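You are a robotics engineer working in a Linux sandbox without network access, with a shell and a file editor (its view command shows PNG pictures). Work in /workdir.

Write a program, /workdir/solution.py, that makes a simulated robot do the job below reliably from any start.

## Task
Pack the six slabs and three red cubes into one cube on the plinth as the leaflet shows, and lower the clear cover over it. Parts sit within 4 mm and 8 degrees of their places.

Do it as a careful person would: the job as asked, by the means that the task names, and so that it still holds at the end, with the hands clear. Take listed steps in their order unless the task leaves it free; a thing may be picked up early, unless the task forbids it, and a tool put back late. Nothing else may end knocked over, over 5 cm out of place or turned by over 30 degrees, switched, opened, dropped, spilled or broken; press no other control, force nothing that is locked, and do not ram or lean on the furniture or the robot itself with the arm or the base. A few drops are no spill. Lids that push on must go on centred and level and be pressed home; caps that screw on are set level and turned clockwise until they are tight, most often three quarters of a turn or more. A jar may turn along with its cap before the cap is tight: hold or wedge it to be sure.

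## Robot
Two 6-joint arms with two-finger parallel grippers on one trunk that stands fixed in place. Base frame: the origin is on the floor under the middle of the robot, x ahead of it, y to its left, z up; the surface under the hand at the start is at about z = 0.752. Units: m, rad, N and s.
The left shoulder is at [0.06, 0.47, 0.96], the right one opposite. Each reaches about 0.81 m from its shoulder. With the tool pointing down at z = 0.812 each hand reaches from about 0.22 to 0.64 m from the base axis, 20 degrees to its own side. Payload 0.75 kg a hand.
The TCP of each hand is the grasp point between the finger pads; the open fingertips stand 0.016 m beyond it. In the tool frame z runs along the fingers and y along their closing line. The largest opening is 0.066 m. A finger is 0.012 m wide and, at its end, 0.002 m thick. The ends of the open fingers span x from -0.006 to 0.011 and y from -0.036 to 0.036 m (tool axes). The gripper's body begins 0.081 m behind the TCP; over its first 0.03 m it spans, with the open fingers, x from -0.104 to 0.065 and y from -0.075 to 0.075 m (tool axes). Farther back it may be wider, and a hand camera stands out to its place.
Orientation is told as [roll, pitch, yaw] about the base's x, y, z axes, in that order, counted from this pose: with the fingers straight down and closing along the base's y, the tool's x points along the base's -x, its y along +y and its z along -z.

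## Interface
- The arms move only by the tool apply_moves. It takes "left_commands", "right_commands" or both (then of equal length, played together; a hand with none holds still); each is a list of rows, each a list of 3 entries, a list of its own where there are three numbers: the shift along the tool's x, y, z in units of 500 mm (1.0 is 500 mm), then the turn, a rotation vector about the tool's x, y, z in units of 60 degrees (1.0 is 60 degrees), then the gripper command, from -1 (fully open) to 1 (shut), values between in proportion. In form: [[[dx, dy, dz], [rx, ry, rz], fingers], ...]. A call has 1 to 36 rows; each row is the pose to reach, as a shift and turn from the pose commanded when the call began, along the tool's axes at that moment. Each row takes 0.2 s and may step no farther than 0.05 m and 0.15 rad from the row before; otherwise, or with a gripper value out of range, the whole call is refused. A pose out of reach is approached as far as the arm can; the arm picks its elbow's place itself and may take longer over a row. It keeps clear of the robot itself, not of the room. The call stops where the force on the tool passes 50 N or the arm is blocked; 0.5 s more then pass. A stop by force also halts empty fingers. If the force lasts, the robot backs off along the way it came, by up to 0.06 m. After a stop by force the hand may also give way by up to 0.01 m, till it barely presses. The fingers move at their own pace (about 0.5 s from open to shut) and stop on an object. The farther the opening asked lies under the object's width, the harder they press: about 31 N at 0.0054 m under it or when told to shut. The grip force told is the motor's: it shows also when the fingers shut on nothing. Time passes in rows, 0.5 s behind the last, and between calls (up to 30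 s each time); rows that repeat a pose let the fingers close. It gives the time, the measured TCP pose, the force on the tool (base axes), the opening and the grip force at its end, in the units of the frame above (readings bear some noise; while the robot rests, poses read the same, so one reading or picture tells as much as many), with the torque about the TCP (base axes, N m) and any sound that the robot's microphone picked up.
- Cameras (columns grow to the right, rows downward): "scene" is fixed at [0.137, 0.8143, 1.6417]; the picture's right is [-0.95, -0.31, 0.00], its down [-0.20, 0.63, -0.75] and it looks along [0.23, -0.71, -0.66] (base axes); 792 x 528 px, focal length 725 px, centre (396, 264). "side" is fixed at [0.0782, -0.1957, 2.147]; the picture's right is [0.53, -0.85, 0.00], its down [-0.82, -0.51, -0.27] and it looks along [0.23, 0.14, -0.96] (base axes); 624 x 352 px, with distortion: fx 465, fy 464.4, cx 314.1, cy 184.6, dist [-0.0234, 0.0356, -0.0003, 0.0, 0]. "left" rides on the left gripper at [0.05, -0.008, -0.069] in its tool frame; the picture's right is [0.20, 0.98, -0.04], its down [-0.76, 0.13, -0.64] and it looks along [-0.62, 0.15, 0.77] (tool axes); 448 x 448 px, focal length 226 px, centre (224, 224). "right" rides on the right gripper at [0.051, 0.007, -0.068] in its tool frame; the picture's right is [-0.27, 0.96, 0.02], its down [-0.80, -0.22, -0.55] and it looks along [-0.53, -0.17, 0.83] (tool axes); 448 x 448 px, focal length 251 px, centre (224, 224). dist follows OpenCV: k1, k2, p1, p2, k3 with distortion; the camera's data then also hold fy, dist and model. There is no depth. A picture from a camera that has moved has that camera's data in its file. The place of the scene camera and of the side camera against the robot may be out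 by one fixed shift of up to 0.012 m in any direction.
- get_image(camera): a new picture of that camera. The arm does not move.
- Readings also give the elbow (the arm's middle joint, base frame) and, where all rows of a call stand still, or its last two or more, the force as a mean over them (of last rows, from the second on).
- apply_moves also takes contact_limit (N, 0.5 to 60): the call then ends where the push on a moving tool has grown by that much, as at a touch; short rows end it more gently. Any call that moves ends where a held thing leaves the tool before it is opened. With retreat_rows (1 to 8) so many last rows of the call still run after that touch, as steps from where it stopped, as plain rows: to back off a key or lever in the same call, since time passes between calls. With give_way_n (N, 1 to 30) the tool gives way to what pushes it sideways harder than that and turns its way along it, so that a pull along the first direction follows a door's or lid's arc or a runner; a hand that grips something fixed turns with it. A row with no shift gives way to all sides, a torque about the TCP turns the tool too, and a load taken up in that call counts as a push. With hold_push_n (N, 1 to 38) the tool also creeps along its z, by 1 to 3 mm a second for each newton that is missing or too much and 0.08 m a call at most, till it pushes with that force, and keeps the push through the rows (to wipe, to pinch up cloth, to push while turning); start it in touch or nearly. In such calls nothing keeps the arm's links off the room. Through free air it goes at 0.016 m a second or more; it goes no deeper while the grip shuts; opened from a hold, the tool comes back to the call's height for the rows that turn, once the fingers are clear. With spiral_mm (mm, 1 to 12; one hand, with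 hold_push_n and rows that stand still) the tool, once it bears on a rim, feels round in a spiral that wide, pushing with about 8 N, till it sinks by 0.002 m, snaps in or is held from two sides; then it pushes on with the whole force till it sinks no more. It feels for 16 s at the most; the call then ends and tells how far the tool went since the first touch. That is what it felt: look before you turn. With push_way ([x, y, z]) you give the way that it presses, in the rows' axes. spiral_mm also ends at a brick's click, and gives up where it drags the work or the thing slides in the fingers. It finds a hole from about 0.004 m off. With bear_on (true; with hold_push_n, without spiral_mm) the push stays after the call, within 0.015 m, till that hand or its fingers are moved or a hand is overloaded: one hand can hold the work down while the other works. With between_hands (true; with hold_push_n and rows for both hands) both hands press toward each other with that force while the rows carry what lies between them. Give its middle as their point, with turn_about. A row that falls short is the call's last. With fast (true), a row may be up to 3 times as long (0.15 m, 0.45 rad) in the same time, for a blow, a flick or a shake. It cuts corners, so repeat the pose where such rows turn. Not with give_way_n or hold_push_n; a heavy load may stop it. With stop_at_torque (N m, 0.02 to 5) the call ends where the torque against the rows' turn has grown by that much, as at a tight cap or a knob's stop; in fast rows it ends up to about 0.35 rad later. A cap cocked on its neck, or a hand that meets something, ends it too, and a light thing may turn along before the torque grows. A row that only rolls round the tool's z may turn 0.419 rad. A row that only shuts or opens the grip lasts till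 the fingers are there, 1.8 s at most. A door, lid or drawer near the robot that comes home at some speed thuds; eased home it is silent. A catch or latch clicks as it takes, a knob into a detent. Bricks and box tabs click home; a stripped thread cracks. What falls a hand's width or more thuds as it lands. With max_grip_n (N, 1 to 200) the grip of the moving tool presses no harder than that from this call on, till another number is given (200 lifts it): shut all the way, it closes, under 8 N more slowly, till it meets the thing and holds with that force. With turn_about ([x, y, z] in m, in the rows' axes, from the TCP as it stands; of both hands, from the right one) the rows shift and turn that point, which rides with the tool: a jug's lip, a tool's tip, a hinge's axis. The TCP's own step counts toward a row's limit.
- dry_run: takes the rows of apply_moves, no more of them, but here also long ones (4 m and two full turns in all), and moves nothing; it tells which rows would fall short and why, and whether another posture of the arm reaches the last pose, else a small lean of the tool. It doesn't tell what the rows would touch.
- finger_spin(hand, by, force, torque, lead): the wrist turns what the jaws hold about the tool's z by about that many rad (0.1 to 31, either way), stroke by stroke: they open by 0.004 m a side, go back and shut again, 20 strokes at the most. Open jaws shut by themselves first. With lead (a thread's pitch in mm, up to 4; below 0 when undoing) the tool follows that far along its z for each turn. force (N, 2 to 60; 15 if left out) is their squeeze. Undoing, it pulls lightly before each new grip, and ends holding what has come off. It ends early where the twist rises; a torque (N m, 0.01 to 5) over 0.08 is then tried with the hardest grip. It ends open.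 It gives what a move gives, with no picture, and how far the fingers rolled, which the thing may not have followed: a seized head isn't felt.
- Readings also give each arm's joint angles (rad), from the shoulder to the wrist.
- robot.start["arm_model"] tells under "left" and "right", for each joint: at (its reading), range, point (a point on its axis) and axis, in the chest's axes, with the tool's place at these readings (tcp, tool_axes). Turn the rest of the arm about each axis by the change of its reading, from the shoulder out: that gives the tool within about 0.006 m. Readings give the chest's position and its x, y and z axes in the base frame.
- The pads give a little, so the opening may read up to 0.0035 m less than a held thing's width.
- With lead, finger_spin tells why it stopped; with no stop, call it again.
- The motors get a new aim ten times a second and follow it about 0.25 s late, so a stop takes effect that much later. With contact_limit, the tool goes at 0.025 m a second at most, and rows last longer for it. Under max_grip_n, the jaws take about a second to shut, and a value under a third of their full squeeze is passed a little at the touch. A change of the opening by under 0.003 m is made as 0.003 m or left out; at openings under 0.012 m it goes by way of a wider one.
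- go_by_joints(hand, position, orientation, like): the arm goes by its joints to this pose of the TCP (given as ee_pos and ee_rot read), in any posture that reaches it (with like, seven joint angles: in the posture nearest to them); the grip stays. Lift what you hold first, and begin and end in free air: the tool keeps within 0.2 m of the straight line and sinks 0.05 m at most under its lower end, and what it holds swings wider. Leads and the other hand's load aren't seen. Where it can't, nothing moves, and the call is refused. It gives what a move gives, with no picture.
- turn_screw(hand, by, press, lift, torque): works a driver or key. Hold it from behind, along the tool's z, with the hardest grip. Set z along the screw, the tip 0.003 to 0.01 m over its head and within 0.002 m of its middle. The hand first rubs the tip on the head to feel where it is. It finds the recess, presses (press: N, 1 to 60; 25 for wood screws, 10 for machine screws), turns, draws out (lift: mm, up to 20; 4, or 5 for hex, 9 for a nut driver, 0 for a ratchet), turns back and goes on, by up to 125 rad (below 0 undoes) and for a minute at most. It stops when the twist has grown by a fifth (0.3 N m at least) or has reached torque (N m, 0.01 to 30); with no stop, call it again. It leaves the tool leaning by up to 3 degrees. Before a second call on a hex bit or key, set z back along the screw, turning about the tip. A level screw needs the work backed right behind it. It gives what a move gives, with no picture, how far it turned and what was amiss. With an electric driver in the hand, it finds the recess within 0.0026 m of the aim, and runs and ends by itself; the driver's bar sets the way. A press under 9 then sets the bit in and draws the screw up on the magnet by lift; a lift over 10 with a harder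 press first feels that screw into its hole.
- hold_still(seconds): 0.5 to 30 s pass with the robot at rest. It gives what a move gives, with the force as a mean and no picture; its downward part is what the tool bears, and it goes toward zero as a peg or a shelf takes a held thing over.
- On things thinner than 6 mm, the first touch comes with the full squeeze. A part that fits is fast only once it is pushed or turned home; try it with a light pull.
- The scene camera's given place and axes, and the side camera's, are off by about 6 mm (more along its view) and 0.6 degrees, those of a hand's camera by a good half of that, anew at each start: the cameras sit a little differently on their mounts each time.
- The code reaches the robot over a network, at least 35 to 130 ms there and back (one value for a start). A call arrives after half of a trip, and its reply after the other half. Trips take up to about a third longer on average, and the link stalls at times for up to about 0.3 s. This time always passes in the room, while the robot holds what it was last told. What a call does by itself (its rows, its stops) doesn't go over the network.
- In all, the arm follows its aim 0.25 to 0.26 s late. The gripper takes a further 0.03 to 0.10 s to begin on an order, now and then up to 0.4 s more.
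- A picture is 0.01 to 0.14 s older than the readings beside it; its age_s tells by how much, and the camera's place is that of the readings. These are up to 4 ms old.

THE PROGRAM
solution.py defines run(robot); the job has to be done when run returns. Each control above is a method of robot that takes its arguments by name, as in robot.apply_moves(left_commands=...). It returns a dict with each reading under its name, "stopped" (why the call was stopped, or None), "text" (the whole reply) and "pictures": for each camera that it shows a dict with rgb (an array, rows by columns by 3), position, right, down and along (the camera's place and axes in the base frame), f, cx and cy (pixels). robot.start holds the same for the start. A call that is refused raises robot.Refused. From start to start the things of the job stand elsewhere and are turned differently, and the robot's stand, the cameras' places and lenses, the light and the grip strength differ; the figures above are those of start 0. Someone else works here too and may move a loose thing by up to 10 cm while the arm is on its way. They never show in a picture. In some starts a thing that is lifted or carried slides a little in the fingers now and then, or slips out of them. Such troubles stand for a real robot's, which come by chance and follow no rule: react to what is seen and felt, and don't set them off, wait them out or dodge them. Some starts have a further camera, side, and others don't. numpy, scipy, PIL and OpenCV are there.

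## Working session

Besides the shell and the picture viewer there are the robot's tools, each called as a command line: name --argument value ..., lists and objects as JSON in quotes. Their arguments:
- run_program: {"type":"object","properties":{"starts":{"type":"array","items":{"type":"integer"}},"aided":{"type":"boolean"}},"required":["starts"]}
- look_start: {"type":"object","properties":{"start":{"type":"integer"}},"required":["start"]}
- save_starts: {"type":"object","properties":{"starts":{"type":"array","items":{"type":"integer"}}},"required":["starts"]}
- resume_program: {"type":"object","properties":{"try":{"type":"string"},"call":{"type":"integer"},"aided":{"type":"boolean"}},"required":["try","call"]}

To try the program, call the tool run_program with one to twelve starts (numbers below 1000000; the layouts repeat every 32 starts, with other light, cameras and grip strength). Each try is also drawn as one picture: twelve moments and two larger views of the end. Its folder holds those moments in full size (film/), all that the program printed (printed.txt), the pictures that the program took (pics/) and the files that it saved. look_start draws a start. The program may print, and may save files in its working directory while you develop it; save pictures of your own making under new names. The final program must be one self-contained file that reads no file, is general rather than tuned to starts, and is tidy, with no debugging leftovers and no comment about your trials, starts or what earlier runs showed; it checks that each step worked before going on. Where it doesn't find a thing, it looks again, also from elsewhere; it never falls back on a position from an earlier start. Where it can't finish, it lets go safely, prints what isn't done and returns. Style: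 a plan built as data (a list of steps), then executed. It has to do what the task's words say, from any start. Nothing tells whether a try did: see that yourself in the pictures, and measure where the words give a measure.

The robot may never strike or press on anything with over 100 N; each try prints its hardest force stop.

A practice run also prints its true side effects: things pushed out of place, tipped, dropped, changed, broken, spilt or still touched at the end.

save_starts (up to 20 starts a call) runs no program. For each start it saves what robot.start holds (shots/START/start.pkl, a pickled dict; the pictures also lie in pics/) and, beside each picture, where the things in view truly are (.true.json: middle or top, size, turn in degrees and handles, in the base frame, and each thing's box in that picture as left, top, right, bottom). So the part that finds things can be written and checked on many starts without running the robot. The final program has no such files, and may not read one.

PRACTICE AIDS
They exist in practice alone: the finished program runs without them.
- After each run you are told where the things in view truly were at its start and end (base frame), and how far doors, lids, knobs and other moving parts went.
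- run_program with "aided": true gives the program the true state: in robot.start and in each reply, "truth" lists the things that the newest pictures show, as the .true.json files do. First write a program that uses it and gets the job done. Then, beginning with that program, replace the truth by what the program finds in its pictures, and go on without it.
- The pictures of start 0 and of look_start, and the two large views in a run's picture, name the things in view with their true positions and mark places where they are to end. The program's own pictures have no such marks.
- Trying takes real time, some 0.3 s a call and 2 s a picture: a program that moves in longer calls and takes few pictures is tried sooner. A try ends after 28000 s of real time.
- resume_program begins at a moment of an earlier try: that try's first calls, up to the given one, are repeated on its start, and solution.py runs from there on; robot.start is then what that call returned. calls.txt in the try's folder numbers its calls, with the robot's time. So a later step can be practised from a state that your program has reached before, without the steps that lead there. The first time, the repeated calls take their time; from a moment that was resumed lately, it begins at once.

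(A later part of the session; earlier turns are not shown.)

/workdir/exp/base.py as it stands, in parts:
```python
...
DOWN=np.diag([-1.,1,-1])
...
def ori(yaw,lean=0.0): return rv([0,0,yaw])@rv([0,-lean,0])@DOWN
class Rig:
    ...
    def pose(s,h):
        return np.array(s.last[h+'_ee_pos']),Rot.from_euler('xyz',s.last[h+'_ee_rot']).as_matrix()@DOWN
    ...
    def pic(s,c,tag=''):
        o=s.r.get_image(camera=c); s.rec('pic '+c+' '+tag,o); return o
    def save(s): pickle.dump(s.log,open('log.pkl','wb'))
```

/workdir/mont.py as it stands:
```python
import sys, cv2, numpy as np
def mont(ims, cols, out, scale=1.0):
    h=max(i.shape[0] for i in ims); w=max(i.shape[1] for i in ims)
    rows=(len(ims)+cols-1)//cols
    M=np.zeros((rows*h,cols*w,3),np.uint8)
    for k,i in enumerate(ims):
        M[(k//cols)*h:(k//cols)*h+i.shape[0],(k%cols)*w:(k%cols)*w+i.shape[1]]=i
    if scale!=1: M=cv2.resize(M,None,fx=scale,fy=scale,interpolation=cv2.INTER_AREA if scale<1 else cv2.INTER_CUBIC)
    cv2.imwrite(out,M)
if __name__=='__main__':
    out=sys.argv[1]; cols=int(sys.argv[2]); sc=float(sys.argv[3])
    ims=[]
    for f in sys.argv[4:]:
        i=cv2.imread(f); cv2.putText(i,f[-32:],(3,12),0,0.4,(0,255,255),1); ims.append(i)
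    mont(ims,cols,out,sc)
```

View /workdir/runs/003_start0/film.png

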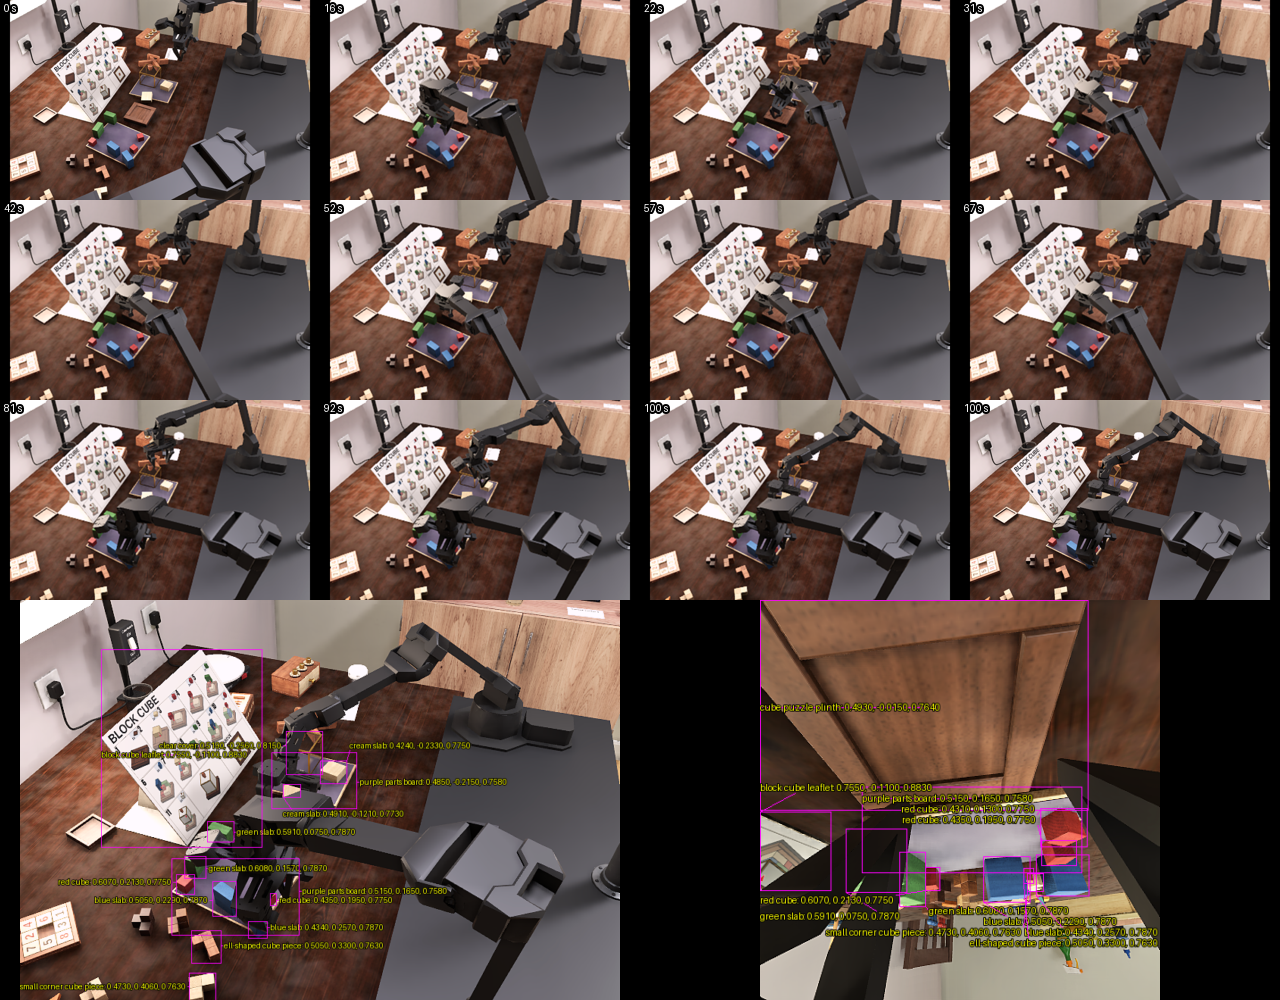

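```bash
cd /workdir; cat > exp/kin.py <<'E'
import numpy as np
from scipy.spatial.transform import Rotation as Rot
J6=[0,1,3,4,5,6]
def rv(v): return Rot.from_rotvec(v).as_matrix()
def lg(R): return Rot.from_matrix(R).as_rotvec()
class Kin:
    def __init__(s,start,h):
        m=start['arm_model'][h]; c=np.array(start['chest position']); A=np.array(start['chest axes']).T
        s.at=np.array(m['at'])[J6]; s.pt=np.array(m['point'])[J6]@A.T+c; s.ax=np.array(m['axis'])[J6]@A.T
        s.ax/=np.linalg.norm(s.ax,axis=1)[:,None]
        s.tcp=A@np.array(m['tcp'])+c; s.R=Rot.from_matrix(A@np.array(m['tool_axes']).T).as_matrix()
    def fk(s,q,jac=False):
        R=np.eye(3); t=np.zeros(3); P=[];A=[]
        for i in range(6):
            P.append(R@s.pt[i]+t); A.append(R@s.ax[i])
            Ri=rv(s.ax[i]*(q[i]-s.at[i])); t=t+R@(s.pt[i]-Ri@s.pt[i]); R=R@Ri
        p=R@s.tcp+t
        if jac: return p,R@s.R,np.vstack([np.cross(A,p-np.array(P)).T,np.array(A).T])
        return p,R@s.R
    def ik(s,p,R,q):
        q=np.array(q,float)
        for _ in range(30):
            a,B,J=s.fk(q,True); e=np.r_[p-a,lg(R@B.T)]
            if np.abs(e).max()<1e-8: break
            q+=np.linalg.solve(J.T@J+1e-8*np.eye(6),J.T@e)
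        return q
E
python3 - <<'E'
import pickle,numpy as np,sys
sys.path.insert(0,'exp'); from kin import *
np.set_printoptions(suppress=True,linewidth=200)
L=pickle.load(open('runs/003_start0/log.pkl','rb'))
K={h:Kin(L[0]['o'],h) for h in('left','right')}
prev=L[0]['cmd']
print(L[1]['o']['pictures'])
for e in L[1:]:
    if e['tag'].startswith('pic'): continue
    h='left' if not np.array_equal(e['cmd']['left'][0],prev['left'][0]) or not np.array_equal(e['cmd']['left'][1],prev['left'][1]) else 'right'
    prev=e['cmd']
    q=np.array(e['o'][h+'_joint angles'])[J6]
    qc=K[h].ik(*e['cmd'][h],q)
    print(h[0],e['o']['clock'],(qc[:3]*1000).round().astype(int),((q-qc)*1000).round().astype(int),((K[h].fk(q)[0]-e['o'][h+'_ee_pos'])*1000).round(1))
E
head -30 runs/003_start0/calls.txt | cut -c1-150; sed -n 22,23p runs/003_start0/printed.txt | cut -c300-
```

```text
[]
r 1.8 [ 632  104 1816] [ 5 16 -8  2  7  7] [ 0.1 -0.3 -0.1]
l 6.2 [ 548  259 1599] [ -2  -4  15 -16   2   6] [ 0.   0.1 -0.1]
l 7.7 [ 571  565 1282] [  0  -1  17 -17  -3   7] [-0.5 -0.  -0.6]
l 10.7 [ 571  564 1283] [  1   7   5 -20   0  -1] [ 0.1 -0.  -0.3]
l 15.9 [ 571  564 1283] [  1   8   2 -22   0  12] [-0.   0.5 -0. ]
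l 18.7 [ 825  685 1069] [ -3   6  13 -21  -7  -4] [ 0.2  0.5 -0. ]
l 20.3 [855 857 927] [ -5   9  10 -17  13   0] [-0.5 -0.1 -0.1]
l 22.3 [948 999 812] [ -6   8  21 -17  -6   0] [ 0.2  0.4 -0.2]
l 25.9 [ 741 1018  774] [  1   5  15 -28  -7  12] [-0.1  0.5 -0.5]
l 27.2 [ 741 1005  764] [ -1  18  20 -19 -10  -1] [ 0.2  0.3 -0.1]
l 28.0 [ 740 1010  756] [  0  13  24 -19 -13  -2] [-0.2 -0.  -0.5]
l 28.9 [ 739 1014  747] [ -1   9  16 -18  -8  -1] [-0.   0.7 -0.9]
l 29.7 [ 737 1019  738] [  1   4  23 -18 -13  -1] [ 0.2  0.5 -0.4]
l 30.5 [ 736 1024  729] [  1   1  27 -17 -15  -2] [-0.2 -0.1 -0.4]
l 31.4 [ 735 1028  719] [  2  -2  33 -17 -17  -3] [-0.3 -0.5 -0.2]
l 32.2 [ 734 1033  710] [  1   4  25 -17 -13  -1] [-0.5  0.2 -0.6]
l 33.1 [ 733 1038  700] [  0   6  16 -17  -8  -1] [-0.3 -0.1 -0.5]
l 33.9 [ 732 1043  690] [  1   4  20 -16 -11  -2] [-0.4 -0.6  0.5]
l 34.8 [ 733 1038  700] [  0   9  10 -17  -6  -1] [-0.5 -0.6  0.5]
l 35.6 [ 734 1033  710] [ -1  14   0 -19  -1   2] [-0.3 -0.3  0.3]
l 36.4 [ 735 1028  719] [ -2  19  -2 -20  -1   2] [-0.2 -0.2  0.9]
l 37.3 [ 736 1024  729] [ -3  25  -1 -20  -1   3] [-0.5 -0.2 -0.8]
l 38.1 [ 737 1019  738] [ -4  30   2 -21  -1   4] [-0.2 -0.  -0.5]
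l 39.0 [ 739 1014  747] [ -4  35  -3 -21   0   4] [-0.4 -0.3 -0.4]
l 39.8 [ 740 1010  756] [ -5  39   5 -22  -3   5] [-0.  -0.  -0.1]
l 40.9 [ 741 1005  764] [ -4  44   0 -22   1   6] [-0.1  0.1 -0. ]
l 41.7 [ 740 1001  772] [ -3  48   1 -23   0   6] [ 0.   0.1 -0.1]
l 42.5 [738 998 780] [ -1  51   4 -22  -2   8] [-0.5 -0.1 -0.6]
l 43.4 [737 994 788] [  0  53  -3 -23   1   9] [-0.3 -0.1  0.5]
l 44.4 [736 990 795] [  1  52   3 -23   1   5] [-1.1 -0.  -0.7]
l 45.3 [735 986 803] [  0  54   0 -24   2   4] [-0.7  0.1 -0.4]
l 46.1 [733 982 810] [  2  58  -7 -25   4   7] [-0.9 -0.1 -0.4]
l 47.0 [732 979 817] [  1  52   2 -24   0   6] [0.1 0.3 0.1]
l 47.8 [731 975 824] [  2  55  -4 -25   3   7] [-0.1 -0.1  0.3]
l 48.6 [732 979 817] [  1  51   3 -24   0   4] [-0.1 -0.  -0. ]
l 49.5 [733 982 810] [  0  48  10 -23  -3   2] [-0.1 -0.  -0. ]
l 50.3 [735 986 803] [ -2  44  17 -22  -5  -1] [-0.1 -0.  -0. ]
l 51.2 [736 990 795] [ -3  40  20 -21  -8  -4] [-0.2 -0.   0. ]
l 52.0 [737 994 788] [ -4  36  24 -20 -11  -5] [-0.3 -0.  -0.3]
l 52.9 [738 998 780] [ -5  32  25 -19 -11  -5] [ 0.  -0.1  0.3]
l 53.7 [ 740 1001  772] [ -5  29  26 -18 -12  -4] [0.2 0.3 0. ]
l 54.6 [ 741 1005  764] [ -6  25  27 -17 -11  -4] [ 0.1  0.3 -0.1]
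l 55.4 [ 741 1004  763] [ -4  26  12 -19  -7   0] [-0.9 -0.5 -0.5]
l 56.3 [ 741 1003  762] [ -4  27  13 -18  -8  -1] [-0.8 -0.5 -0.5]
l 57.1 [ 741 1002  761] [ -4  28  14 -18 -10  -2] [-0.8 -0.5 -0.5]
l 57.9 [ 741 1001  760] [ -4  29   8 -19  -5  -1] [-0.4 -0.7 -0.1]
l 58.8 [ 741 1000  759] [ -4  30   9 -18  -7  -1] [ 0.1  0.1 -0.2]
l 59.6 [741 998 758] [ -4  32   8 -20  -5   0] [-0.   0.4 -0.3]
l 60.5 [741 997 757] [ -4  33   9 -19  -7  -1] [ 0.1  0.4 -0.3]
l 61.3 [741 996 755] [ -3  34  11 -19  -8  -2] [-0.4 -0.  -0.3]
l 62.2 [741 997 757] [ -4  33   6 -19  -2  -1] [ 0.   0.3 -0.4]
l 63.0 [741 998 758] [ -4  32   3 -20   0   0] [0.1 0.2 0.1]
l 63.9 [ 741 1000  759] [ -4  30   2 -20   2   1] [0.1 0.2 0.1]
l 64.7 [ 741 1001  760] [ -4  29   1 -21   2   2] [0.3 0.1 0.2]
l 65.5 [ 741 1002  761] [ -4  28   0 -21   2   3] [ 0.2 -0.1  0.1]
l 66.4 [ 741 1003  762] [ -4  27   2 -21   1   4] [0.4 0.3 0.1]
l 67.2 [ 741 1004  763] [ -4  26   3 -22  -1   5] [ 0.4  0.4 -0.3]
l 68.1 [ 741 1005  764] [ -4  25   6 -22  -1   4] [-0.2  0.2 -0.2]
r 69.7 [ 632  104 1816] [ 0 16 -6  5  7  0] [-0.  -0.2 -0. ]
r 71.5 [ 632  104 1816] [ 0 16 -6  5  7  0] [ 0.1 -0.2 -0. ]
l 74.1 [ 825  672 1026] [ -3  49  12 -14 -10  -6] [0.5 0.  0.7]
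l 76.7 [ 392 -100 1992] [ 13  23  -9 -19  -1  10] [-0.   0.   0.6]
r 78.2 [ 605  449 1373] [  2 -16  16   5  -4   1] [-0.1 -0.4  0.2]
r 81.2 [ 605  449 1373] [ -1  -9   4   8   0 -10] [-0.1  0.1  0.1]
r 86.3 [ 605  449 1373] [-1 -9  4  6 -2  4] [-0.2 -0.1  0.1]
r 90.0 [ 436  581 1219] [ 2 -5  1  9  5 -4] [ 0.2  0.  -0.1]
r 92.3 [ 825  672 1026] [ 1 -2 -7  3  6  3] [-0.   0.5  0.4]
r 93.9 [843 823 993] [ -2 -10   7   0  12   3] [0.2 0.  1. ]
r 96.3 [ 952 1020  769] [-4 -6  2  8  1 -7] [-0.7  0.3 -0.1]
r 99.9 [745 928 951] [  5 -12  12  -1  -8   7] [-0.2 -0.4 -0. ]
1 1.8 s apply_moves
2 2.0 s get_image
3 2.1 s dry_run
4 6.2 s apply_moves
5 6.3 s get_image
6 7.7 s apply_moves
7 7.9 s get_image
8 10.7 s apply_moves
9 10.9 s get_image
10 15.9 s apply_moves
11 16.1 s get_image
12 18.7 s apply_moves
13 18.8 s get_image
14 20.3 s apply_moves
15 20.4 s get_image
16 22.3 s apply_moves
17 22.4 s get_image
18 25.9 s apply_moves
19 26.0 s get_image
20 26.1 s get_image
21 26.3 s get_image
22 27.2 s apply_moves
23 28.0 s apply_moves
24 28.9 s apply_moves
25 29.7 s apply_moves
26 30.5 s apply_moves
27 31.4 s apply_moves
28 32.2 s apply_moves
29 33.1 s apply_moves
30 33.9 s apply_moves

e last pose from here)', 'truth': [{'name': 'cube puzzle plinth', 'centre': [0.483, -0.007, 0.764], 'size': [0.113, 0.113, 0.025], 'yaw': -95.0, 'tilt': 0, 'foot_top_z': [0.752, 0.777]}, {'name': 'cream slab', 'centre': [0.491, -0.121, 0.773], 'size': [0.049, 0.049, 0.025], 'yaw': -77.0, 'tilt': 19, 'foot_top_z': [0.752, 0.794]}, {'name': 'red cube', 'centre': [0.435, 0.195, 0.775], 'size': [0.024, 0.024, 0.025], 'yaw': 65.0, 'tilt': 0, 'foot_top_z': [0.763, 0.787]}, {'name': 'red cube', 'centre': [0.431, 0.13, 0.775], 'size': [0.024, 0.024, 0.025], 'yaw': -50.0, 'tilt': 0, 'foot_top_z': [0.763, 0.787]},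 {'name': 'green slab', 'centre': [0.608, 0.157, 0.787], 'size': [0.049, 0.024, 0.049], 'yaw': -92.0, 'tilt': 0, 'foot_top_z': [0.763, 0.812]}, {'name': 'blue slab', 'centre': [0.505, 0.229, 0.787], 'size': [0.024, 0.049, 0.049], 'yaw': 69.0, 'tilt': 0, 'foot_top_z': [0.763, 0.812]}, {'name': 'cream slab', 'centre': [0.424, -0.233, 0.775], 'size': [0.049, 0.049, 0.025], 'yaw': 77.0, 'tilt': 0, 'foot_top_z': [0.763, 0.787]}, {'name': 'green slab', 'centre': [0.591, 0.075, 0.787], 'size': [0.049, 0.024, 0.049], 'yaw': 173.0, 'tilt': 0, 'foot_top_z': [0.763, 0.812]}, {'name': 'blue slab', 'centre': [0.434, 0.257, 0.787], 'size': [0.024, 0.049, 0.049], 'yaw': 52.0, 'tilt': 0, 'foot_top_z': [0.763, 0.812]}, {'name': 'red cube', 'centre': [0.607, 0.213, 0.775], 'size': [0.024, 0.024, 0.025], 'yaw': 166.0, 'tilt': 0, 'foot_top_z': [0.763, 0.787]}, {'name': 'clear cover', 'centre': [0.519, -0.256, 0.815], 'size': [0.085, 0.085, 0.103], 'yaw': 85.0, 'tilt': 0, 'foot_top_z': [0.763, 0.866]}, {'name': 'purple parts board', 'centre': [0.485, -0.215, 0.758], 'size': [0.173, 0.205, 0.011], 'yaw': -92.0, 'tilt': 0, 'foot_top_z': [0.752, 0.763]}, {'name': 'cherry puzzle frame', 'centre': [0.555, -0.409, 0.789], 'size': [0.073, 0.011, 0.073], 'yaw': -8.0, 'tilt': 7, 'foot_top_z': [0.752, 0.826]}, {'name': 'upper cherry bar', 'centre': [0.554, -0.413, 0.777], 'size': [0.173, 0.018, 0.029], 'yaw': 37.0, 'tilt': 8, 'foot_top_z': [0.752, 0.802]}, {'name': 'lower cherry bar', 'centre': [0.554, -0.413, 0.777], 'size': [0.173, 0.018, 0.029], 'yaw': -53.0, 'tilt': 9, 'foot_top_z': [0.752, 0.802]}, {'name': 'yellow square', 'centre': [0.471, 0.678, 0.757], 'size': [0.055, 0.055, 0.009], 'yaw': -52.0, 'tilt': 0, 'foot_top_z': [0.752, 0.761]}], 'pictures': {}}
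```

```bash
cd /workdir/runs/003_start0/pics; python3 ../../../mont.py /workdir/tmp/a.png 4 1 006_left.png 010_left.png 015_left.png 017_left.png 020_left.png 083_left.png 085_left.png 090_right.png 096_right.png 098_right.png 103_right.png 105_right.png
```

```text
(no output)
```

View /workdir/tmp/a.png

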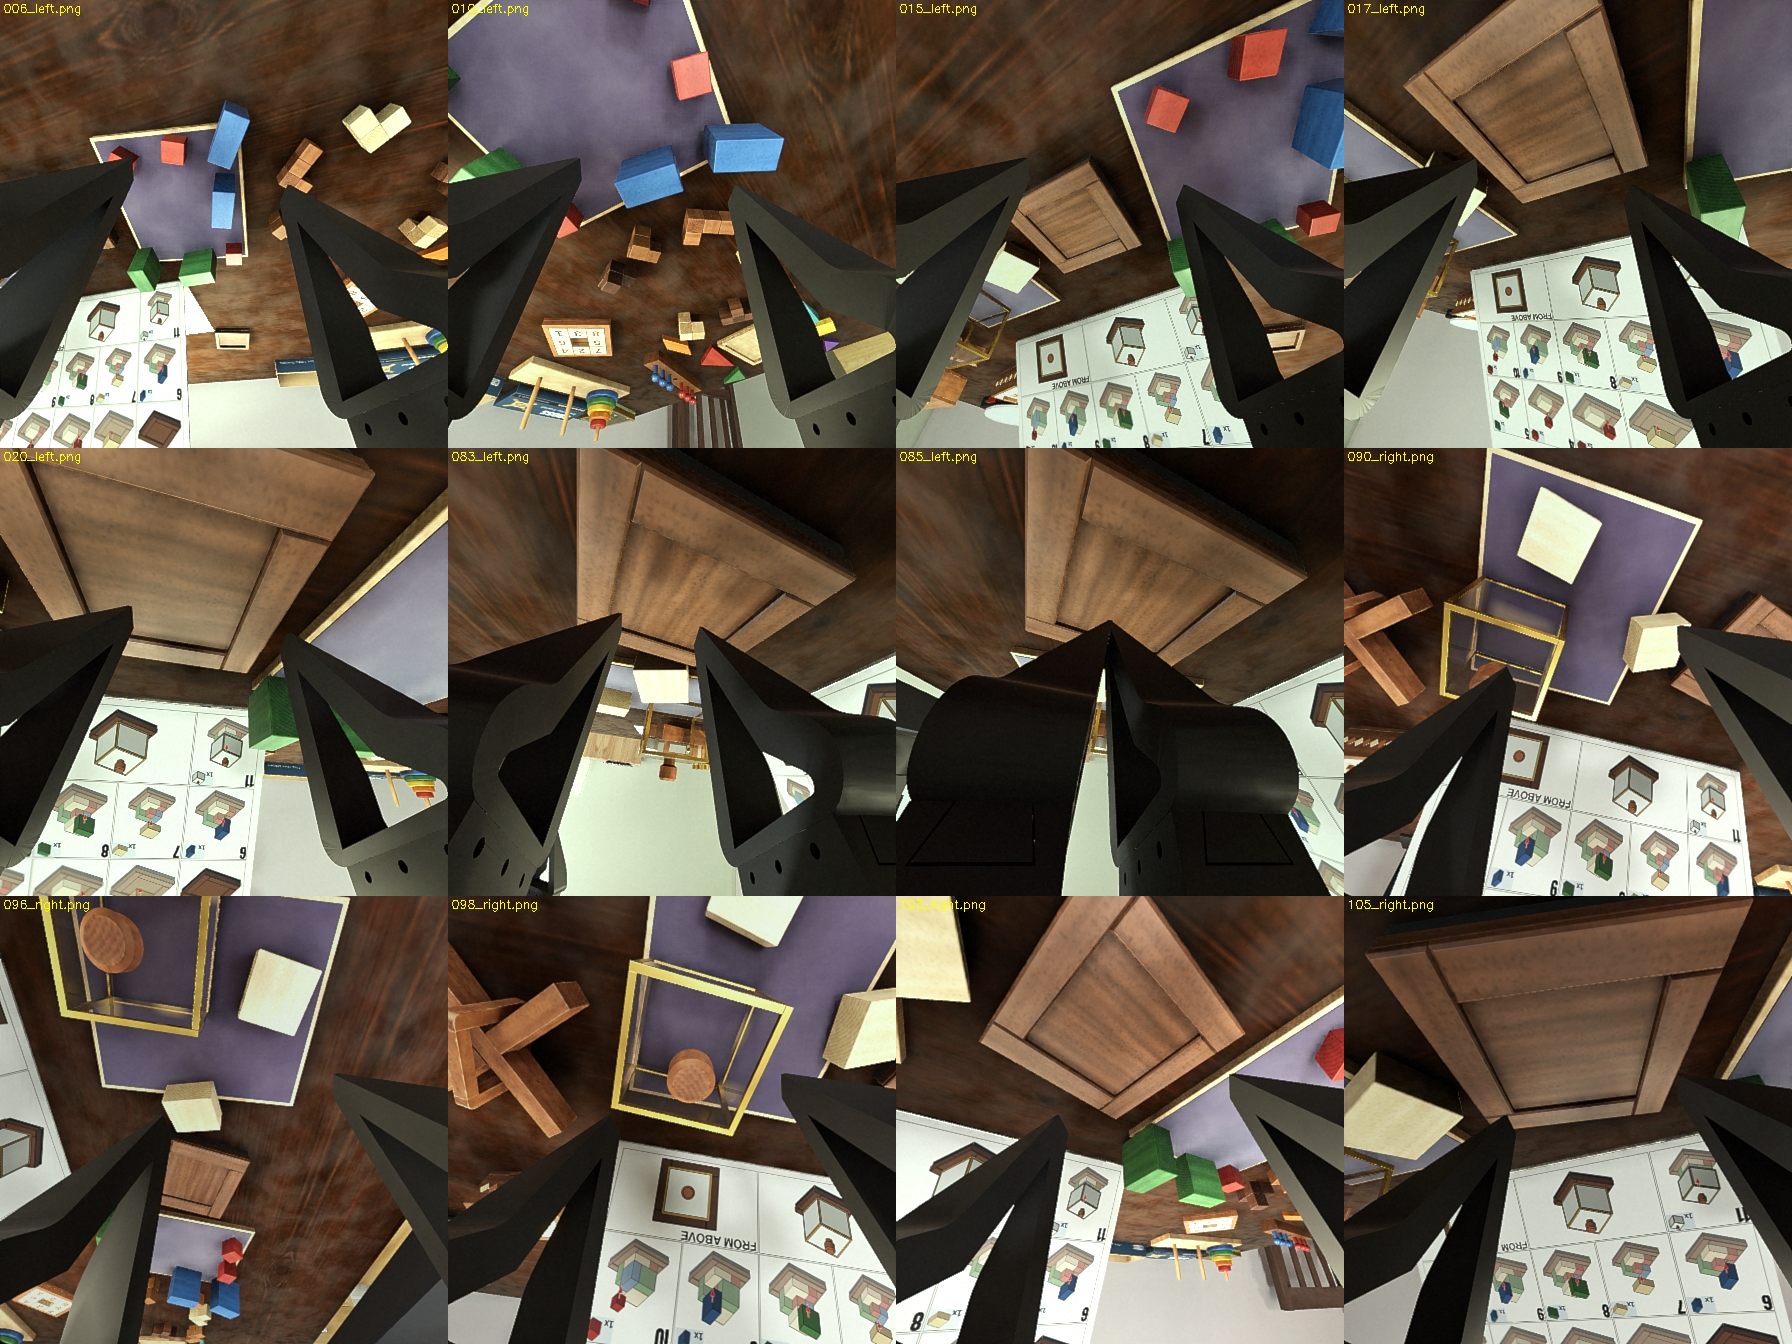

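```bash
cd /workdir; cat > exp/jrig.py <<'E'
class JRig(Rig):
    def __init__(s,robot):
        s.qc={}; super().__init__(robot); s.K={h:Kin(robot.start,h) for h in('left','right')}
    def rec(s,tag,o):
        super().rec(tag,o); s.log[-1]['qc']={h:q.copy() for h,q in s.qc.items()}; s.log[-1]['last']={k:v for k,v in s.last.items() if k not in('pictures','truth','text','arm_model')}
    def q(s,h): return np.array(s.last[h+'_joint angles'])[J6]
    def home(s,h,p,R):
        o=s.r.go_by_joints(hand=h,position=list(p),orientation=list(Rot.from_matrix(R@DOWN).as_euler('xyz')))
        s.cmd[h]=(np.array(p),R); s.last=o; s.qc[h]=s.K[h].ik(p,R,s.q(h)); s.rec('home '+h,o)
        print('home',h,((s.q(h)-s.qc[h])*1000).round(),o['clock'],o['stopped'])
    def rows(s,h,qs,tag='rows',**kw):
        p0,R0=s.K[h].fk(s.qc[h]); rows=[]
        for q in qs:
            p,R=s.K[h].fk(q); rows.append([list(R0.T@(p-p0)/0.5),list(lg(R0.T@R)/np.radians(60)),s.g[h]])
        o=s.r.apply_moves(**{h+'_commands':rows},**kw); s.qc[h]=np.array(qs[-1]); s.cmd[h]=(p,R); s.rec(tag,o)
        if o['stopped']: print(tag,o['stopped'])
        return o
    def to(s,h,p,R,tag='to'):
        q0=s.qc[h]; p0,R0=s.K[h].fk(q0); q=q0
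        for k in range(1,9): q=s.K[h].ik(p0+(np.array(p)-p0)*k/8,rv(lg(R@R0.T)*k/8)@R0,q)
        n=int(max(1,np.ceil(np.linalg.norm(p-p0)/0.03),np.ceil(np.linalg.norm(lg(R@R0.T))/0.11)))
        return s.rows(h,[q0+(q-q0)*k/n for k in range(1,n+1)],tag+' '+h)
E
cat exp/base.py exp/kin.py exp/jrig.py > solution.py; cat >> solution.py <<'E'
def run(robot):
    g=JRig(robot); D=np.radians; h='left'; E=np.eye(6)
    try:
        g.home('right',[0.36,-0.35,0.98],ori(D(20)))
        g.home(h,[0.36,0.25,0.98],ori(D(-30)))
        g.to(h,[0.375,0.065,0.86],ori(D(-52))); g.pic(h,'ref')
        for j,(st,n) in enumerate([(1,18),(3,24),(3,18),(2,18),(2,21),(2,18)]):
            for sg in (-1,1):
                for k in range(n):
                    g.rows(h,[g.qc[h]+E[j]*sg*st/1000],f'ramp {j}')
                    if k%3==2: g.pic(h,f'ramp {j}')
        q0=g.qc[h].copy()
        for j,c,As in [(1,-0.022,[.02,.024,.028,.032,.036,.04,.044]),(2,0,[.012,.016,.02,.024,.028]),(4,0,[.008,.011,.014,.017])]:
            g.rows(h,[q0+E[j]*c],f'pulse {j} 0')
            for A in As:
                for sg in(-1,1):
                    for k in range(3):
                        b=g.qc[h].copy(); g.rows(h,[b+E[j]*sg*A,b],f'pulse {j} {sg*A}')
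        for n in (1,3,8):
            for size in (5,10,20,40):
                for rep in range(2):
                    d=np.array([.3,1,-1,1,1,1]); 
                    g.rows(h,[q0-d*0.04,q0-d*0.08,q0-d*0.12],'back')
                    g.rows(h,[q0-d*0.08,q0-d*0.05,q0-d*size/1000],'pre')
                    g.rows(h,[q0-d*size/1000*(1-k/n) for k in range(1,n+1)],f'app {n} {size}')
    finally: g.save()
E
```

```text
(no output)
```

run_program --starts '[2]' --aided true

```text
start 2: the program ran to its end; ended at 391 s after 487 calls; force stops 0; side effects: none; picture: runs/004_start2/film.png
truly, at the start (base frame, m): cube puzzle plinth middle [0.392, 0.046, 0.769], turned -13.0 degrees; cream slab middle [0.398, -0.078, 0.78], turned 71.0 degrees; red cube middle [0.604, 0.28, 0.78], turned -28.0 degrees; red cube middle [0.384, 0.201, 0.769], turned 19.0 degrees; green slab middle [0.532, 0.211, 0.791], turned 10.0 degrees; blue slab middle [0.454, 0.225, 0.791], turned -22.0 degrees; cream slab middle [0.414, -0.226, 0.78], turned -6.0 degrees; green slab middle [0.602, 0.208, 0.791], turned -127.0 degrees; blue slab middle [0.452, 0.293, 0.791], turned 157.0 degrees; red cube middle [0.427, 0.147, 0.78], turned -172.0 degrees; clear cover middle [0.509, -0.189, 0.817], turned -141.0 degrees; purple parts board middle [0.427, -0.146, 0.763], turned -58.0 degrees; purple parts board middle [0.514, 0.221, 0.763], turned -99.0 degrees; ell-shaped cube piece middle [0.472, 0.389, 0.768], turned -72.0 degrees; cherry puzzle frame middle [0.503, -0.35, 0.795], turned -11.0 degrees; upper cherry bar middle [0.502, -0.354, 0.782], turned 34.0 degrees
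truly, at the end (base frame, m): cube puzzle plinth middle [0.392, 0.046, 0.769], turned -13.0 degrees; cream slab middle [0.398, -0.078, 0.78], turned 71.0 degrees; red cube middle [0.604, 0.28, 0.78], turned -28.0 degrees; red cube middle [0.384, 0.201, 0.769], turned 19.0 degrees; green slab middle [0.532, 0.211, 0.791], turned 10.0 degrees; blue slab middle [0.454, 0.225, 0.791], turned -22.0 degrees; cream slab middle [0.414, -0.226, 0.78], turned -6.0 degrees; green slab middle [0.602, 0.208, 0.791], turned -127.0 degrees; blue slab middle [0.452, 0.293, 0.791], turned 157.0 degrees; red cube middle [0.427, 0.147, 0.78], turned -172.0 degrees; clear cover middle [0.509, -0.189, 0.817], turned -141.0 degrees; purple parts board middle [0.514, 0.221, 0.763], turned -99.0 degrees; cherry puzzle frame middle [0.503, -0.35, 0.795], turned -11.0 degrees; upper cherry bar middle [0.502, -0.354, 0.782], turned 34.0 degrees; lower cherry bar middle [0.502, -0.355, 0.782], turned -56.0 degrees; purple parts board middle [0.427, -0.146, 0.763], turned -58.0 degrees
home right [ 6. 32. -8. -0.  7.  4.] 1.5 None
home left [ 2. 36. -5. -0.  7.  8.] 2.7 None
```

```bash
cd /workdir; python3 -c "import matplotlib; print(matplotlib.__version__)"; cat > exp/an2.py <<'E'
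import pickle,numpy as np,sys,cv2
sys.path.insert(0,'exp'); from kin import *
np.set_printoptions(suppress=True,linewidth=220)
L=pickle.load(open('runs/004_start2/log.pkl','rb')); h='left'
K=Kin(L[0]['o'],h)
Q=lambda e:np.array(e['last'][h+'_joint angles'])[J6]
for j in range(6):
    es=[e for e in L if e['tag']==f'ramp {j}']
    print(j,'err',' '.join('%d'%round((Q(e)-e['qc'][h])[j]*1000) for e in es))
    print(j,'pos',' '.join('%d'%round((Q(e)-Q(es[0]))[j]*1000) for e in es))
    # true motion by flow
    ps=[e for e in L if e['tag']==f'pic left ramp {j}']
    p0=ps[0]['o']['pictures'][h]; g0=cv2.cvtColor(p0['rgb'],cv2.COLOR_RGB2GRAY)
    R=np.array([p0['right'],p0['down'],p0['along']]).T
    m=np.zeros_like(g0); c=np.array([[.392,.046,.78]])+(np.array([[1,1,0],[1,-1,0],[-1,-1,0],[-1,1,0]])*.057)@rv([0,0,np.radians(-13)]).T
    def proj(X,p,R): Y=(X-p)@R; return Y[:,:2]/Y[:,2:]*p0['f']+223.5
    cv2.fillConvexPoly(m,proj(c,p0['position'],R).astype(np.int32),255); m[150:]=0
    f0=cv2.goodFeaturesToTrack(g0,60,0.05,5,mask=m); d=np.c_[(f0[:,0]-223.5)/p0['f'],np.ones(len(f0))]@R.T
    X=p0['position']+d*((0.78-p0['position'][2])/d[:,2])[:,None]
    q0=Q(ps[0]); a,A=K.fk(q0); b,B=K.fk(q0+np.eye(6)[j]*.001); G=proj(X,b+B@A.T@(p0['position']-a),B@A.T@R)-f0[:,0]
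    mt,mR=A.T@(p0['position']-a),A.T@R
    out=[]
    for e in ps:
        p=e['o']['pictures'][h]; f1,st,_=cv2.calcOpticalFlowPyrLK(g0,cv2.cvtColor(p['rgb'],cv2.COLOR_RGB2GRAY),f0,None)
        Rt=np.array([p['right'],p['down'],p['along']]).T@mR.T; qq=K.ik(p['position']-Rt@mt,Rt,q0)
        out.append('%.1f/%.1f'%((qq-q0)[j]*1000,np.median(((f1-f0)[:,0]*G).sum(1)/(G*G).sum(1))))
    print(j,'read/true',' '.join(out))
prev=None; cur=''
for e in L:
    if e['tag'].startswith('pulse'):
        j=int(e['tag'].split()[1])
        if e['tag']!=cur: print('|',e['tag'][6:13],end=': '); cur=e['tag']
        print(round((Q(e)-e['qc'][h])[j]*1000),end=' ')
print()
for a,e in zip(L,L[1:]):
    if e['tag'].startswith('app'): print(e['tag'],((Q(a)-a['qc'][h])*1000).round(),((Q(e)-e['qc'][h])*1000).round(),e['o']['left_ee_pos'])
E
python3 exp/an2.py
```

```text
0 err 2 3 2 2 3 4 1 2 1 2 2 3 2 3 2 3 4 2 1 0 -1 -2 -3 -3 -2 -1 -2 -1 -2 -3 -3 -4 -3 -4 -1 -2
0 pos 0 0 -2 -3 -3 -3 -7 -7 -9 -9 -10 -10 -12 -12 -14 -14 -14 -17 -17 -17 -17 -17 -17 -16 -14 -12 -12 -10 -10 -10 -9 -9 -7 -7 -3 -3
0 read/true -0.0/0.0 -2.9/-1.0 -7.1/-5.8 -9.3/-7.6 -12.9/-11.9 -15.7/-14.5 -15.7/-14.6 -13.7/-12.4 -11.0/-9.9 -8.5/-7.5 -5.0/-4.1 -3.0/-1.9
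1 err 12 15 18 21 24 27 30 33 36 39 42 45 48 50 47 50 46 48 49 45 48 49 49 48 45 42 39 36 33 30 27 24 21 18 15 12 9 6 7 6 4 1 5 4 3 5 4 2
1 pos 0 0 0 0 0 0 0 0 0 0 0 0 0 -1 -7 -7 -14 -15 -17 -24 -24 -26 -29 -33 -33 -33 -33 -33 -33 -33 -33 -33 -33 -33 -33 -33 -33 -33 -29 -27 -26 -26 -19 -17 -15 -10 -8 -7
1 read/true 0.0/0.0 0.0/-5.3 -0.4/-8.7 -0.0/-8.2 -5.9/-14.7 -15.5/-26.3 -25.0/-33.0 -33.0/-41.1 -33.0/-42.6 -32.3/-39.7 -32.6/-40.0 -32.5/-40.9 -28.9/-34.7 -25.4/-34.3 -15.9/-23.6 -7.7/-14.7
2 err 9 10 8 7 10 8 11 9 10 13 7 7 10 13 14 8 11 9 6 3 5 2 1 5 2 1 1 7 6 3 0 0 -1 -2 2 2
2 pos 0 -2 -7 -11 -11 -16 -16 -21 -23 -23 -32 -35 -35 -35 -37 -46 -46 -51 -51 -51 -46 -46 -44 -37 -37 -35 -32 -23 -21 -21 -21 -18 -16 -14 -7 -4
2 read/true -0.0/0.0 -7.4/-7.9 -15.5/-18.7 -27.1/-28.1 -30.2/-34.2 -44.2/-45.3 -36.6/-46.0 -28.6/-35.4 -23.6/-29.3 -15.0/-17.5 -10.0/-10.1 3.6/2.7
3 err 2 4 6 -1 0 2 4 6 8 -1 1 3 5 7 2 2 4 1 -3 -5 -1 -3 -5 -7 -4 -6 -5 -5 -7 2 0 -2 1 -1 -3 -5
3 pos 0 0 0 -9 -10 -10 -10 -10 -10 -21 -21 -21 -21 -21 -28 -30 -30 -35 -37 -37 -31 -31 -31 -31 -26 -26 -23 -21 -21 -10 -10 -10 -5 -5 -5 -5
3 read/true 0.0/0.0 -10.5/-8.8 -10.5/-11.0 -21.1/-21.4 -29.6/-31.0 -36.4/-39.8 -31.5/-32.1 -31.5/-32.0 -21.5/-21.9 -11.4/-11.7 -6.2/-7.5 -5.7/-6.8
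4 err 4 6 0 2 2 4 6 1 3 5 7 9 4 6 8 5 7 9 11 6 8 6 4 2 -4 5 3 1 -1 -3 2 0 -4 -2 -4 -6 2 0 -2 -4 -6 -8
4 pos 0 0 -8 -8 -10 -10 -10 -17 -17 -17 -17 -17 -24 -24 -24 -29 -29 -29 -29 -36 -36 -36 -36 -36 -40 -29 -29 -29 -29 -29 -22 -22 -24 -20 -20 -20 -10 -10 -10 -10 -10 -10
4 read/true -0.0/0.0 -1.7/-1.2 -9.9/-9.4 -10.4/-9.6 -16.6/-17.3 -22.1/-22.9 -28.2/-29.0 -28.2/-28.9 -21.1/-20.1 -21.7/-21.4 -17.2/-13.6 -12.4/-8.8 -2.5/1.4 -2.6/1.7
5 err -2 0 2 4 1 3 5 7 4 6 3 5 7 5 7 7 4 6 4 2 0 -2 -4 1 -1 -3 -5 -7 -2 -4 -6 -3 -5 -7 -3 -5
5 pos 0 0 0 0 -5 -5 -5 -5 -10 -10 -15 -15 -15 -19 -19 -21 -26 -26 -26 -26 -26 -26 -26 -19 -19 -19 -19 -19 -12 -12 -12 -7 -7 -7 -1 -1
5 read/true -0.0/0.0 -6.5/-6.7 -10.6/-10.2 -16.1/-3.2 -20.3/-4.0 -26.9/-12.5 -26.9/-13.9 -18.6/-7.9 -18.5/-14.1 -13.4/-2.1 -7.8/-6.1 -2.0/-0.8
| 1 0: 35 | 1 -0.02: 35 31 31 | 1 0.02: 31 31 31 | 1 -0.02: 31 31 30 | 1 0.024: 30 30 30 | 1 -0.02: 30 28 28 | 1 0.028: 28 28 30 | 1 -0.03: 26 26 26 | 1 0.032: 33 31 31 | 1 -0.03: 26 26 24 | 1 0.036: 31 33 33 | 1 -0.04: 16 16 16 | 1 0.04: 28 30 35 | 1 -0.04: 11 9 9 | 1 0.044: 30 33 33 | 2 0: 9 | 2 -0.01: 1 4 2 | 2 0.012: 8 6 6 | 2 -0.01: 2 6 6 | 2 0.016: 6 6 6 | 2 -0.02: 2 -1 -5 | 2 0.02: 4 6 6 | 2 -0.02: -1 2 2 | 2 0.024: 9 13 9 | 2 -0.02: -3 -3 -8 | 2 0.028: 15 15 16 | 4 0: -3 | 4 -0.00: 2 2 2 | 4 0.008: 1 1 1 | 4 -0.01: -6 -5 -3 | 4 0.011: 6 8 6 | 4 -0.01: -5 -5 -6 | 4 0.014: 4 9 2 | 4 -0.01: -10 -6 -1 | 4 0.017: 6 8 6 
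app 1 5 [ 1. -3. 24. -4. -8. -6.] [-1.  2. 18. -5. -3. -4.] [0.3723, 0.0696, 0.8529]
app 1 5 [-2.  6. 15. -2. -3. -9.] [-2.  6. 16.  0. -6. -7.] [0.3738, 0.0692, 0.8523]
app 1 10 [ -1.   4.  20.  -6. -10.  -1.] [-1.  6. 16. -5. -6. -4.] [0.373, 0.0692, 0.8518]
app 1 10 [-3.  7. 13.  0. -5. -4.] [-1.  8. 11. -7. -1. -4.] [0.3738, 0.0691, 0.8525]
app 1 20 [-2.  9. 16. -4. -7. -5.] [-1. 11. 11. -3. -6. -2.] [0.3734, 0.0684, 0.8511]
app 1 20 [-2.  3. 21. -3. -9. -3.] [-2.  6. 16. -3. -6. -5.] [0.3735, 0.0695, 0.8516]
app 1 40 [-3.  4. 15. -5. -1. -4.] [-4.  1. 20. -3. -6. -7.] [0.3738, 0.0703, 0.8533]
app 1 40 [-3.  6. 13.  0. -1. -2.] [-1.  2. 16. -7. -3.  0.] [0.373, 0.0697, 0.854]
app 3 5 [ 1.  6. 15. -5. -3. -2.] [-1.  8. 11. -3. -1. -5.] [0.373, 0.069, 0.8527]
app 3 5 [ -0.  -3.  27.  -7. -12.  -2.] [-1.  6. 13. -5.  1.  0.] [0.3732, 0.0698, 0.8532]
app 3 10 [-3. -3. 26. -7. -8. -4.] [-1.  2. 20. -7. -8.  1.] [0.3728, 0.0699, 0.8528]
app 3 10 [ 1. -1. 24. -7. -8. -1.] [-2.  8. 13. -3. -1. -5.] [0.3734, 0.0697, 0.8523]
app 3 20 [-3.  3. 17. -8. -2. -3.] [-1.  8. 11. -5.  1.  1.] [0.3735, 0.0695, 0.8529]
app 3 20 [-3.  2. 21. -4. -5. -3.] [-1.  4. 15. -5. -3.  3.] [0.3734, 0.0696, 0.8533]
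app 3 40 [-1.  6. 15. -5. -3.  1.] [-2.  2. 20. -5. -8. -4.] [0.3735, 0.0703, 0.8526]
app 3 40 [-1.  4. 13. -7. -3.  3.] [-4.  2. 20. -2. -6. -5.] [0.3737, 0.0701, 0.853]
app 8 5 [ -0.   6.  11. -11.   2.   3.] [-1.  8.  9. -5.  4.  1.] [0.3731, 0.069, 0.8534]
app 8 5 [ -0.   2.  20. -11.  -5.   1.] [-1.  6. 15. -3. -3.  1.] [0.3728, 0.0692, 0.8524]
app 8 10 [-1.  4. 15. -9. -5. -2.] [-1.  8.  9. -9.  2.  3.] [0.374, 0.0694, 0.853]
app 8 10 [-1.  9.  6. -7.  4.  1.] [-1.  8. 11. -7.  2.  5.] [0.3735, 0.07, 0.8528]
app 8 20 [-2.  7.  9. -4.  2.  1.] [-1.  8. 11. -7.  2.  3.] [0.3737, 0.0698, 0.8525]
app 8 20 [ 0.  3. 17. -6. -5. -1.] [-2.  4. 13. -7. -1.  3.] [0.374, 0.0698, 0.8536]
app 8 40 [-4.  6. 11.  0.  1.  0.] [-2.  6. 15. -3.  1.  0.] [0.3734, 0.0704, 0.8527]
app 8 40 [ -1.   6.  13. -11.  -1.   3.] [-2.  8.  9. -3.  4.  0.] [0.3735, 0.0696, 0.8529]Traceback (most recent call last):
  File "<string>", line 1, in <module>
    import matplotlib; print(matplotlib.__version__)
    ^^^^^^^^^^^^^^^^^
ModuleNotFoundError: No module named 'matplotlib'
```

```bash
cd /workdir
cat exp/base.py exp/kin.py exp/jrig.py > solution.py; cat >> solution.py <<'E'
def run(robot):
    g=JRig(robot); D=np.radians
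    def go(h,p,y,l=0):
        s=1 if h=='left' else -1
        g.to(h,[p[0],p[1]*s,p[2]+0.05],ori(D(y*s),D(l))); g.to(h,[p[0],p[1]*s,p[2]+0.004],ori(D(y*s),D(l)))
    try:
        g.home('right',[0.33,-0.45,1.02],ori(0)); g.home('left',[0.33,0.45,1.02],ori(0)); g.pic('scene','parked')
        for h in('left','right'):
            for k,(p,y,l) in enumerate([((.42,.25,.96),-30,0),((.47,.22,.95),0,0),((.48,.25,.94),-90,0),((.47,.17,.94),60,0),((.38,.08,.96),-45,0),((.38,.03,.93),0,0),((.40,.06,.91),-100,0),((.42,.03,.88),-50,10)]):
                go(h,p,y,l); g.pic(h,f'survey {k}')
            go(h,(.52,.08 if h=='left' else .16,.97),-40 if h=='left' else -15,25); g.pic(h,'fingers 0')
            for k,x in enumerate((-0.3,0.5)):
                g.g[h]=x; g.rows(h,[g.qc[h]]*2); g.pic(h,f'fingers {k+1}')
            g.g[h]=-1; go(h,(.33,.45,1.02),0)
    finally: g.save()
E
```

```text
(no output)
```

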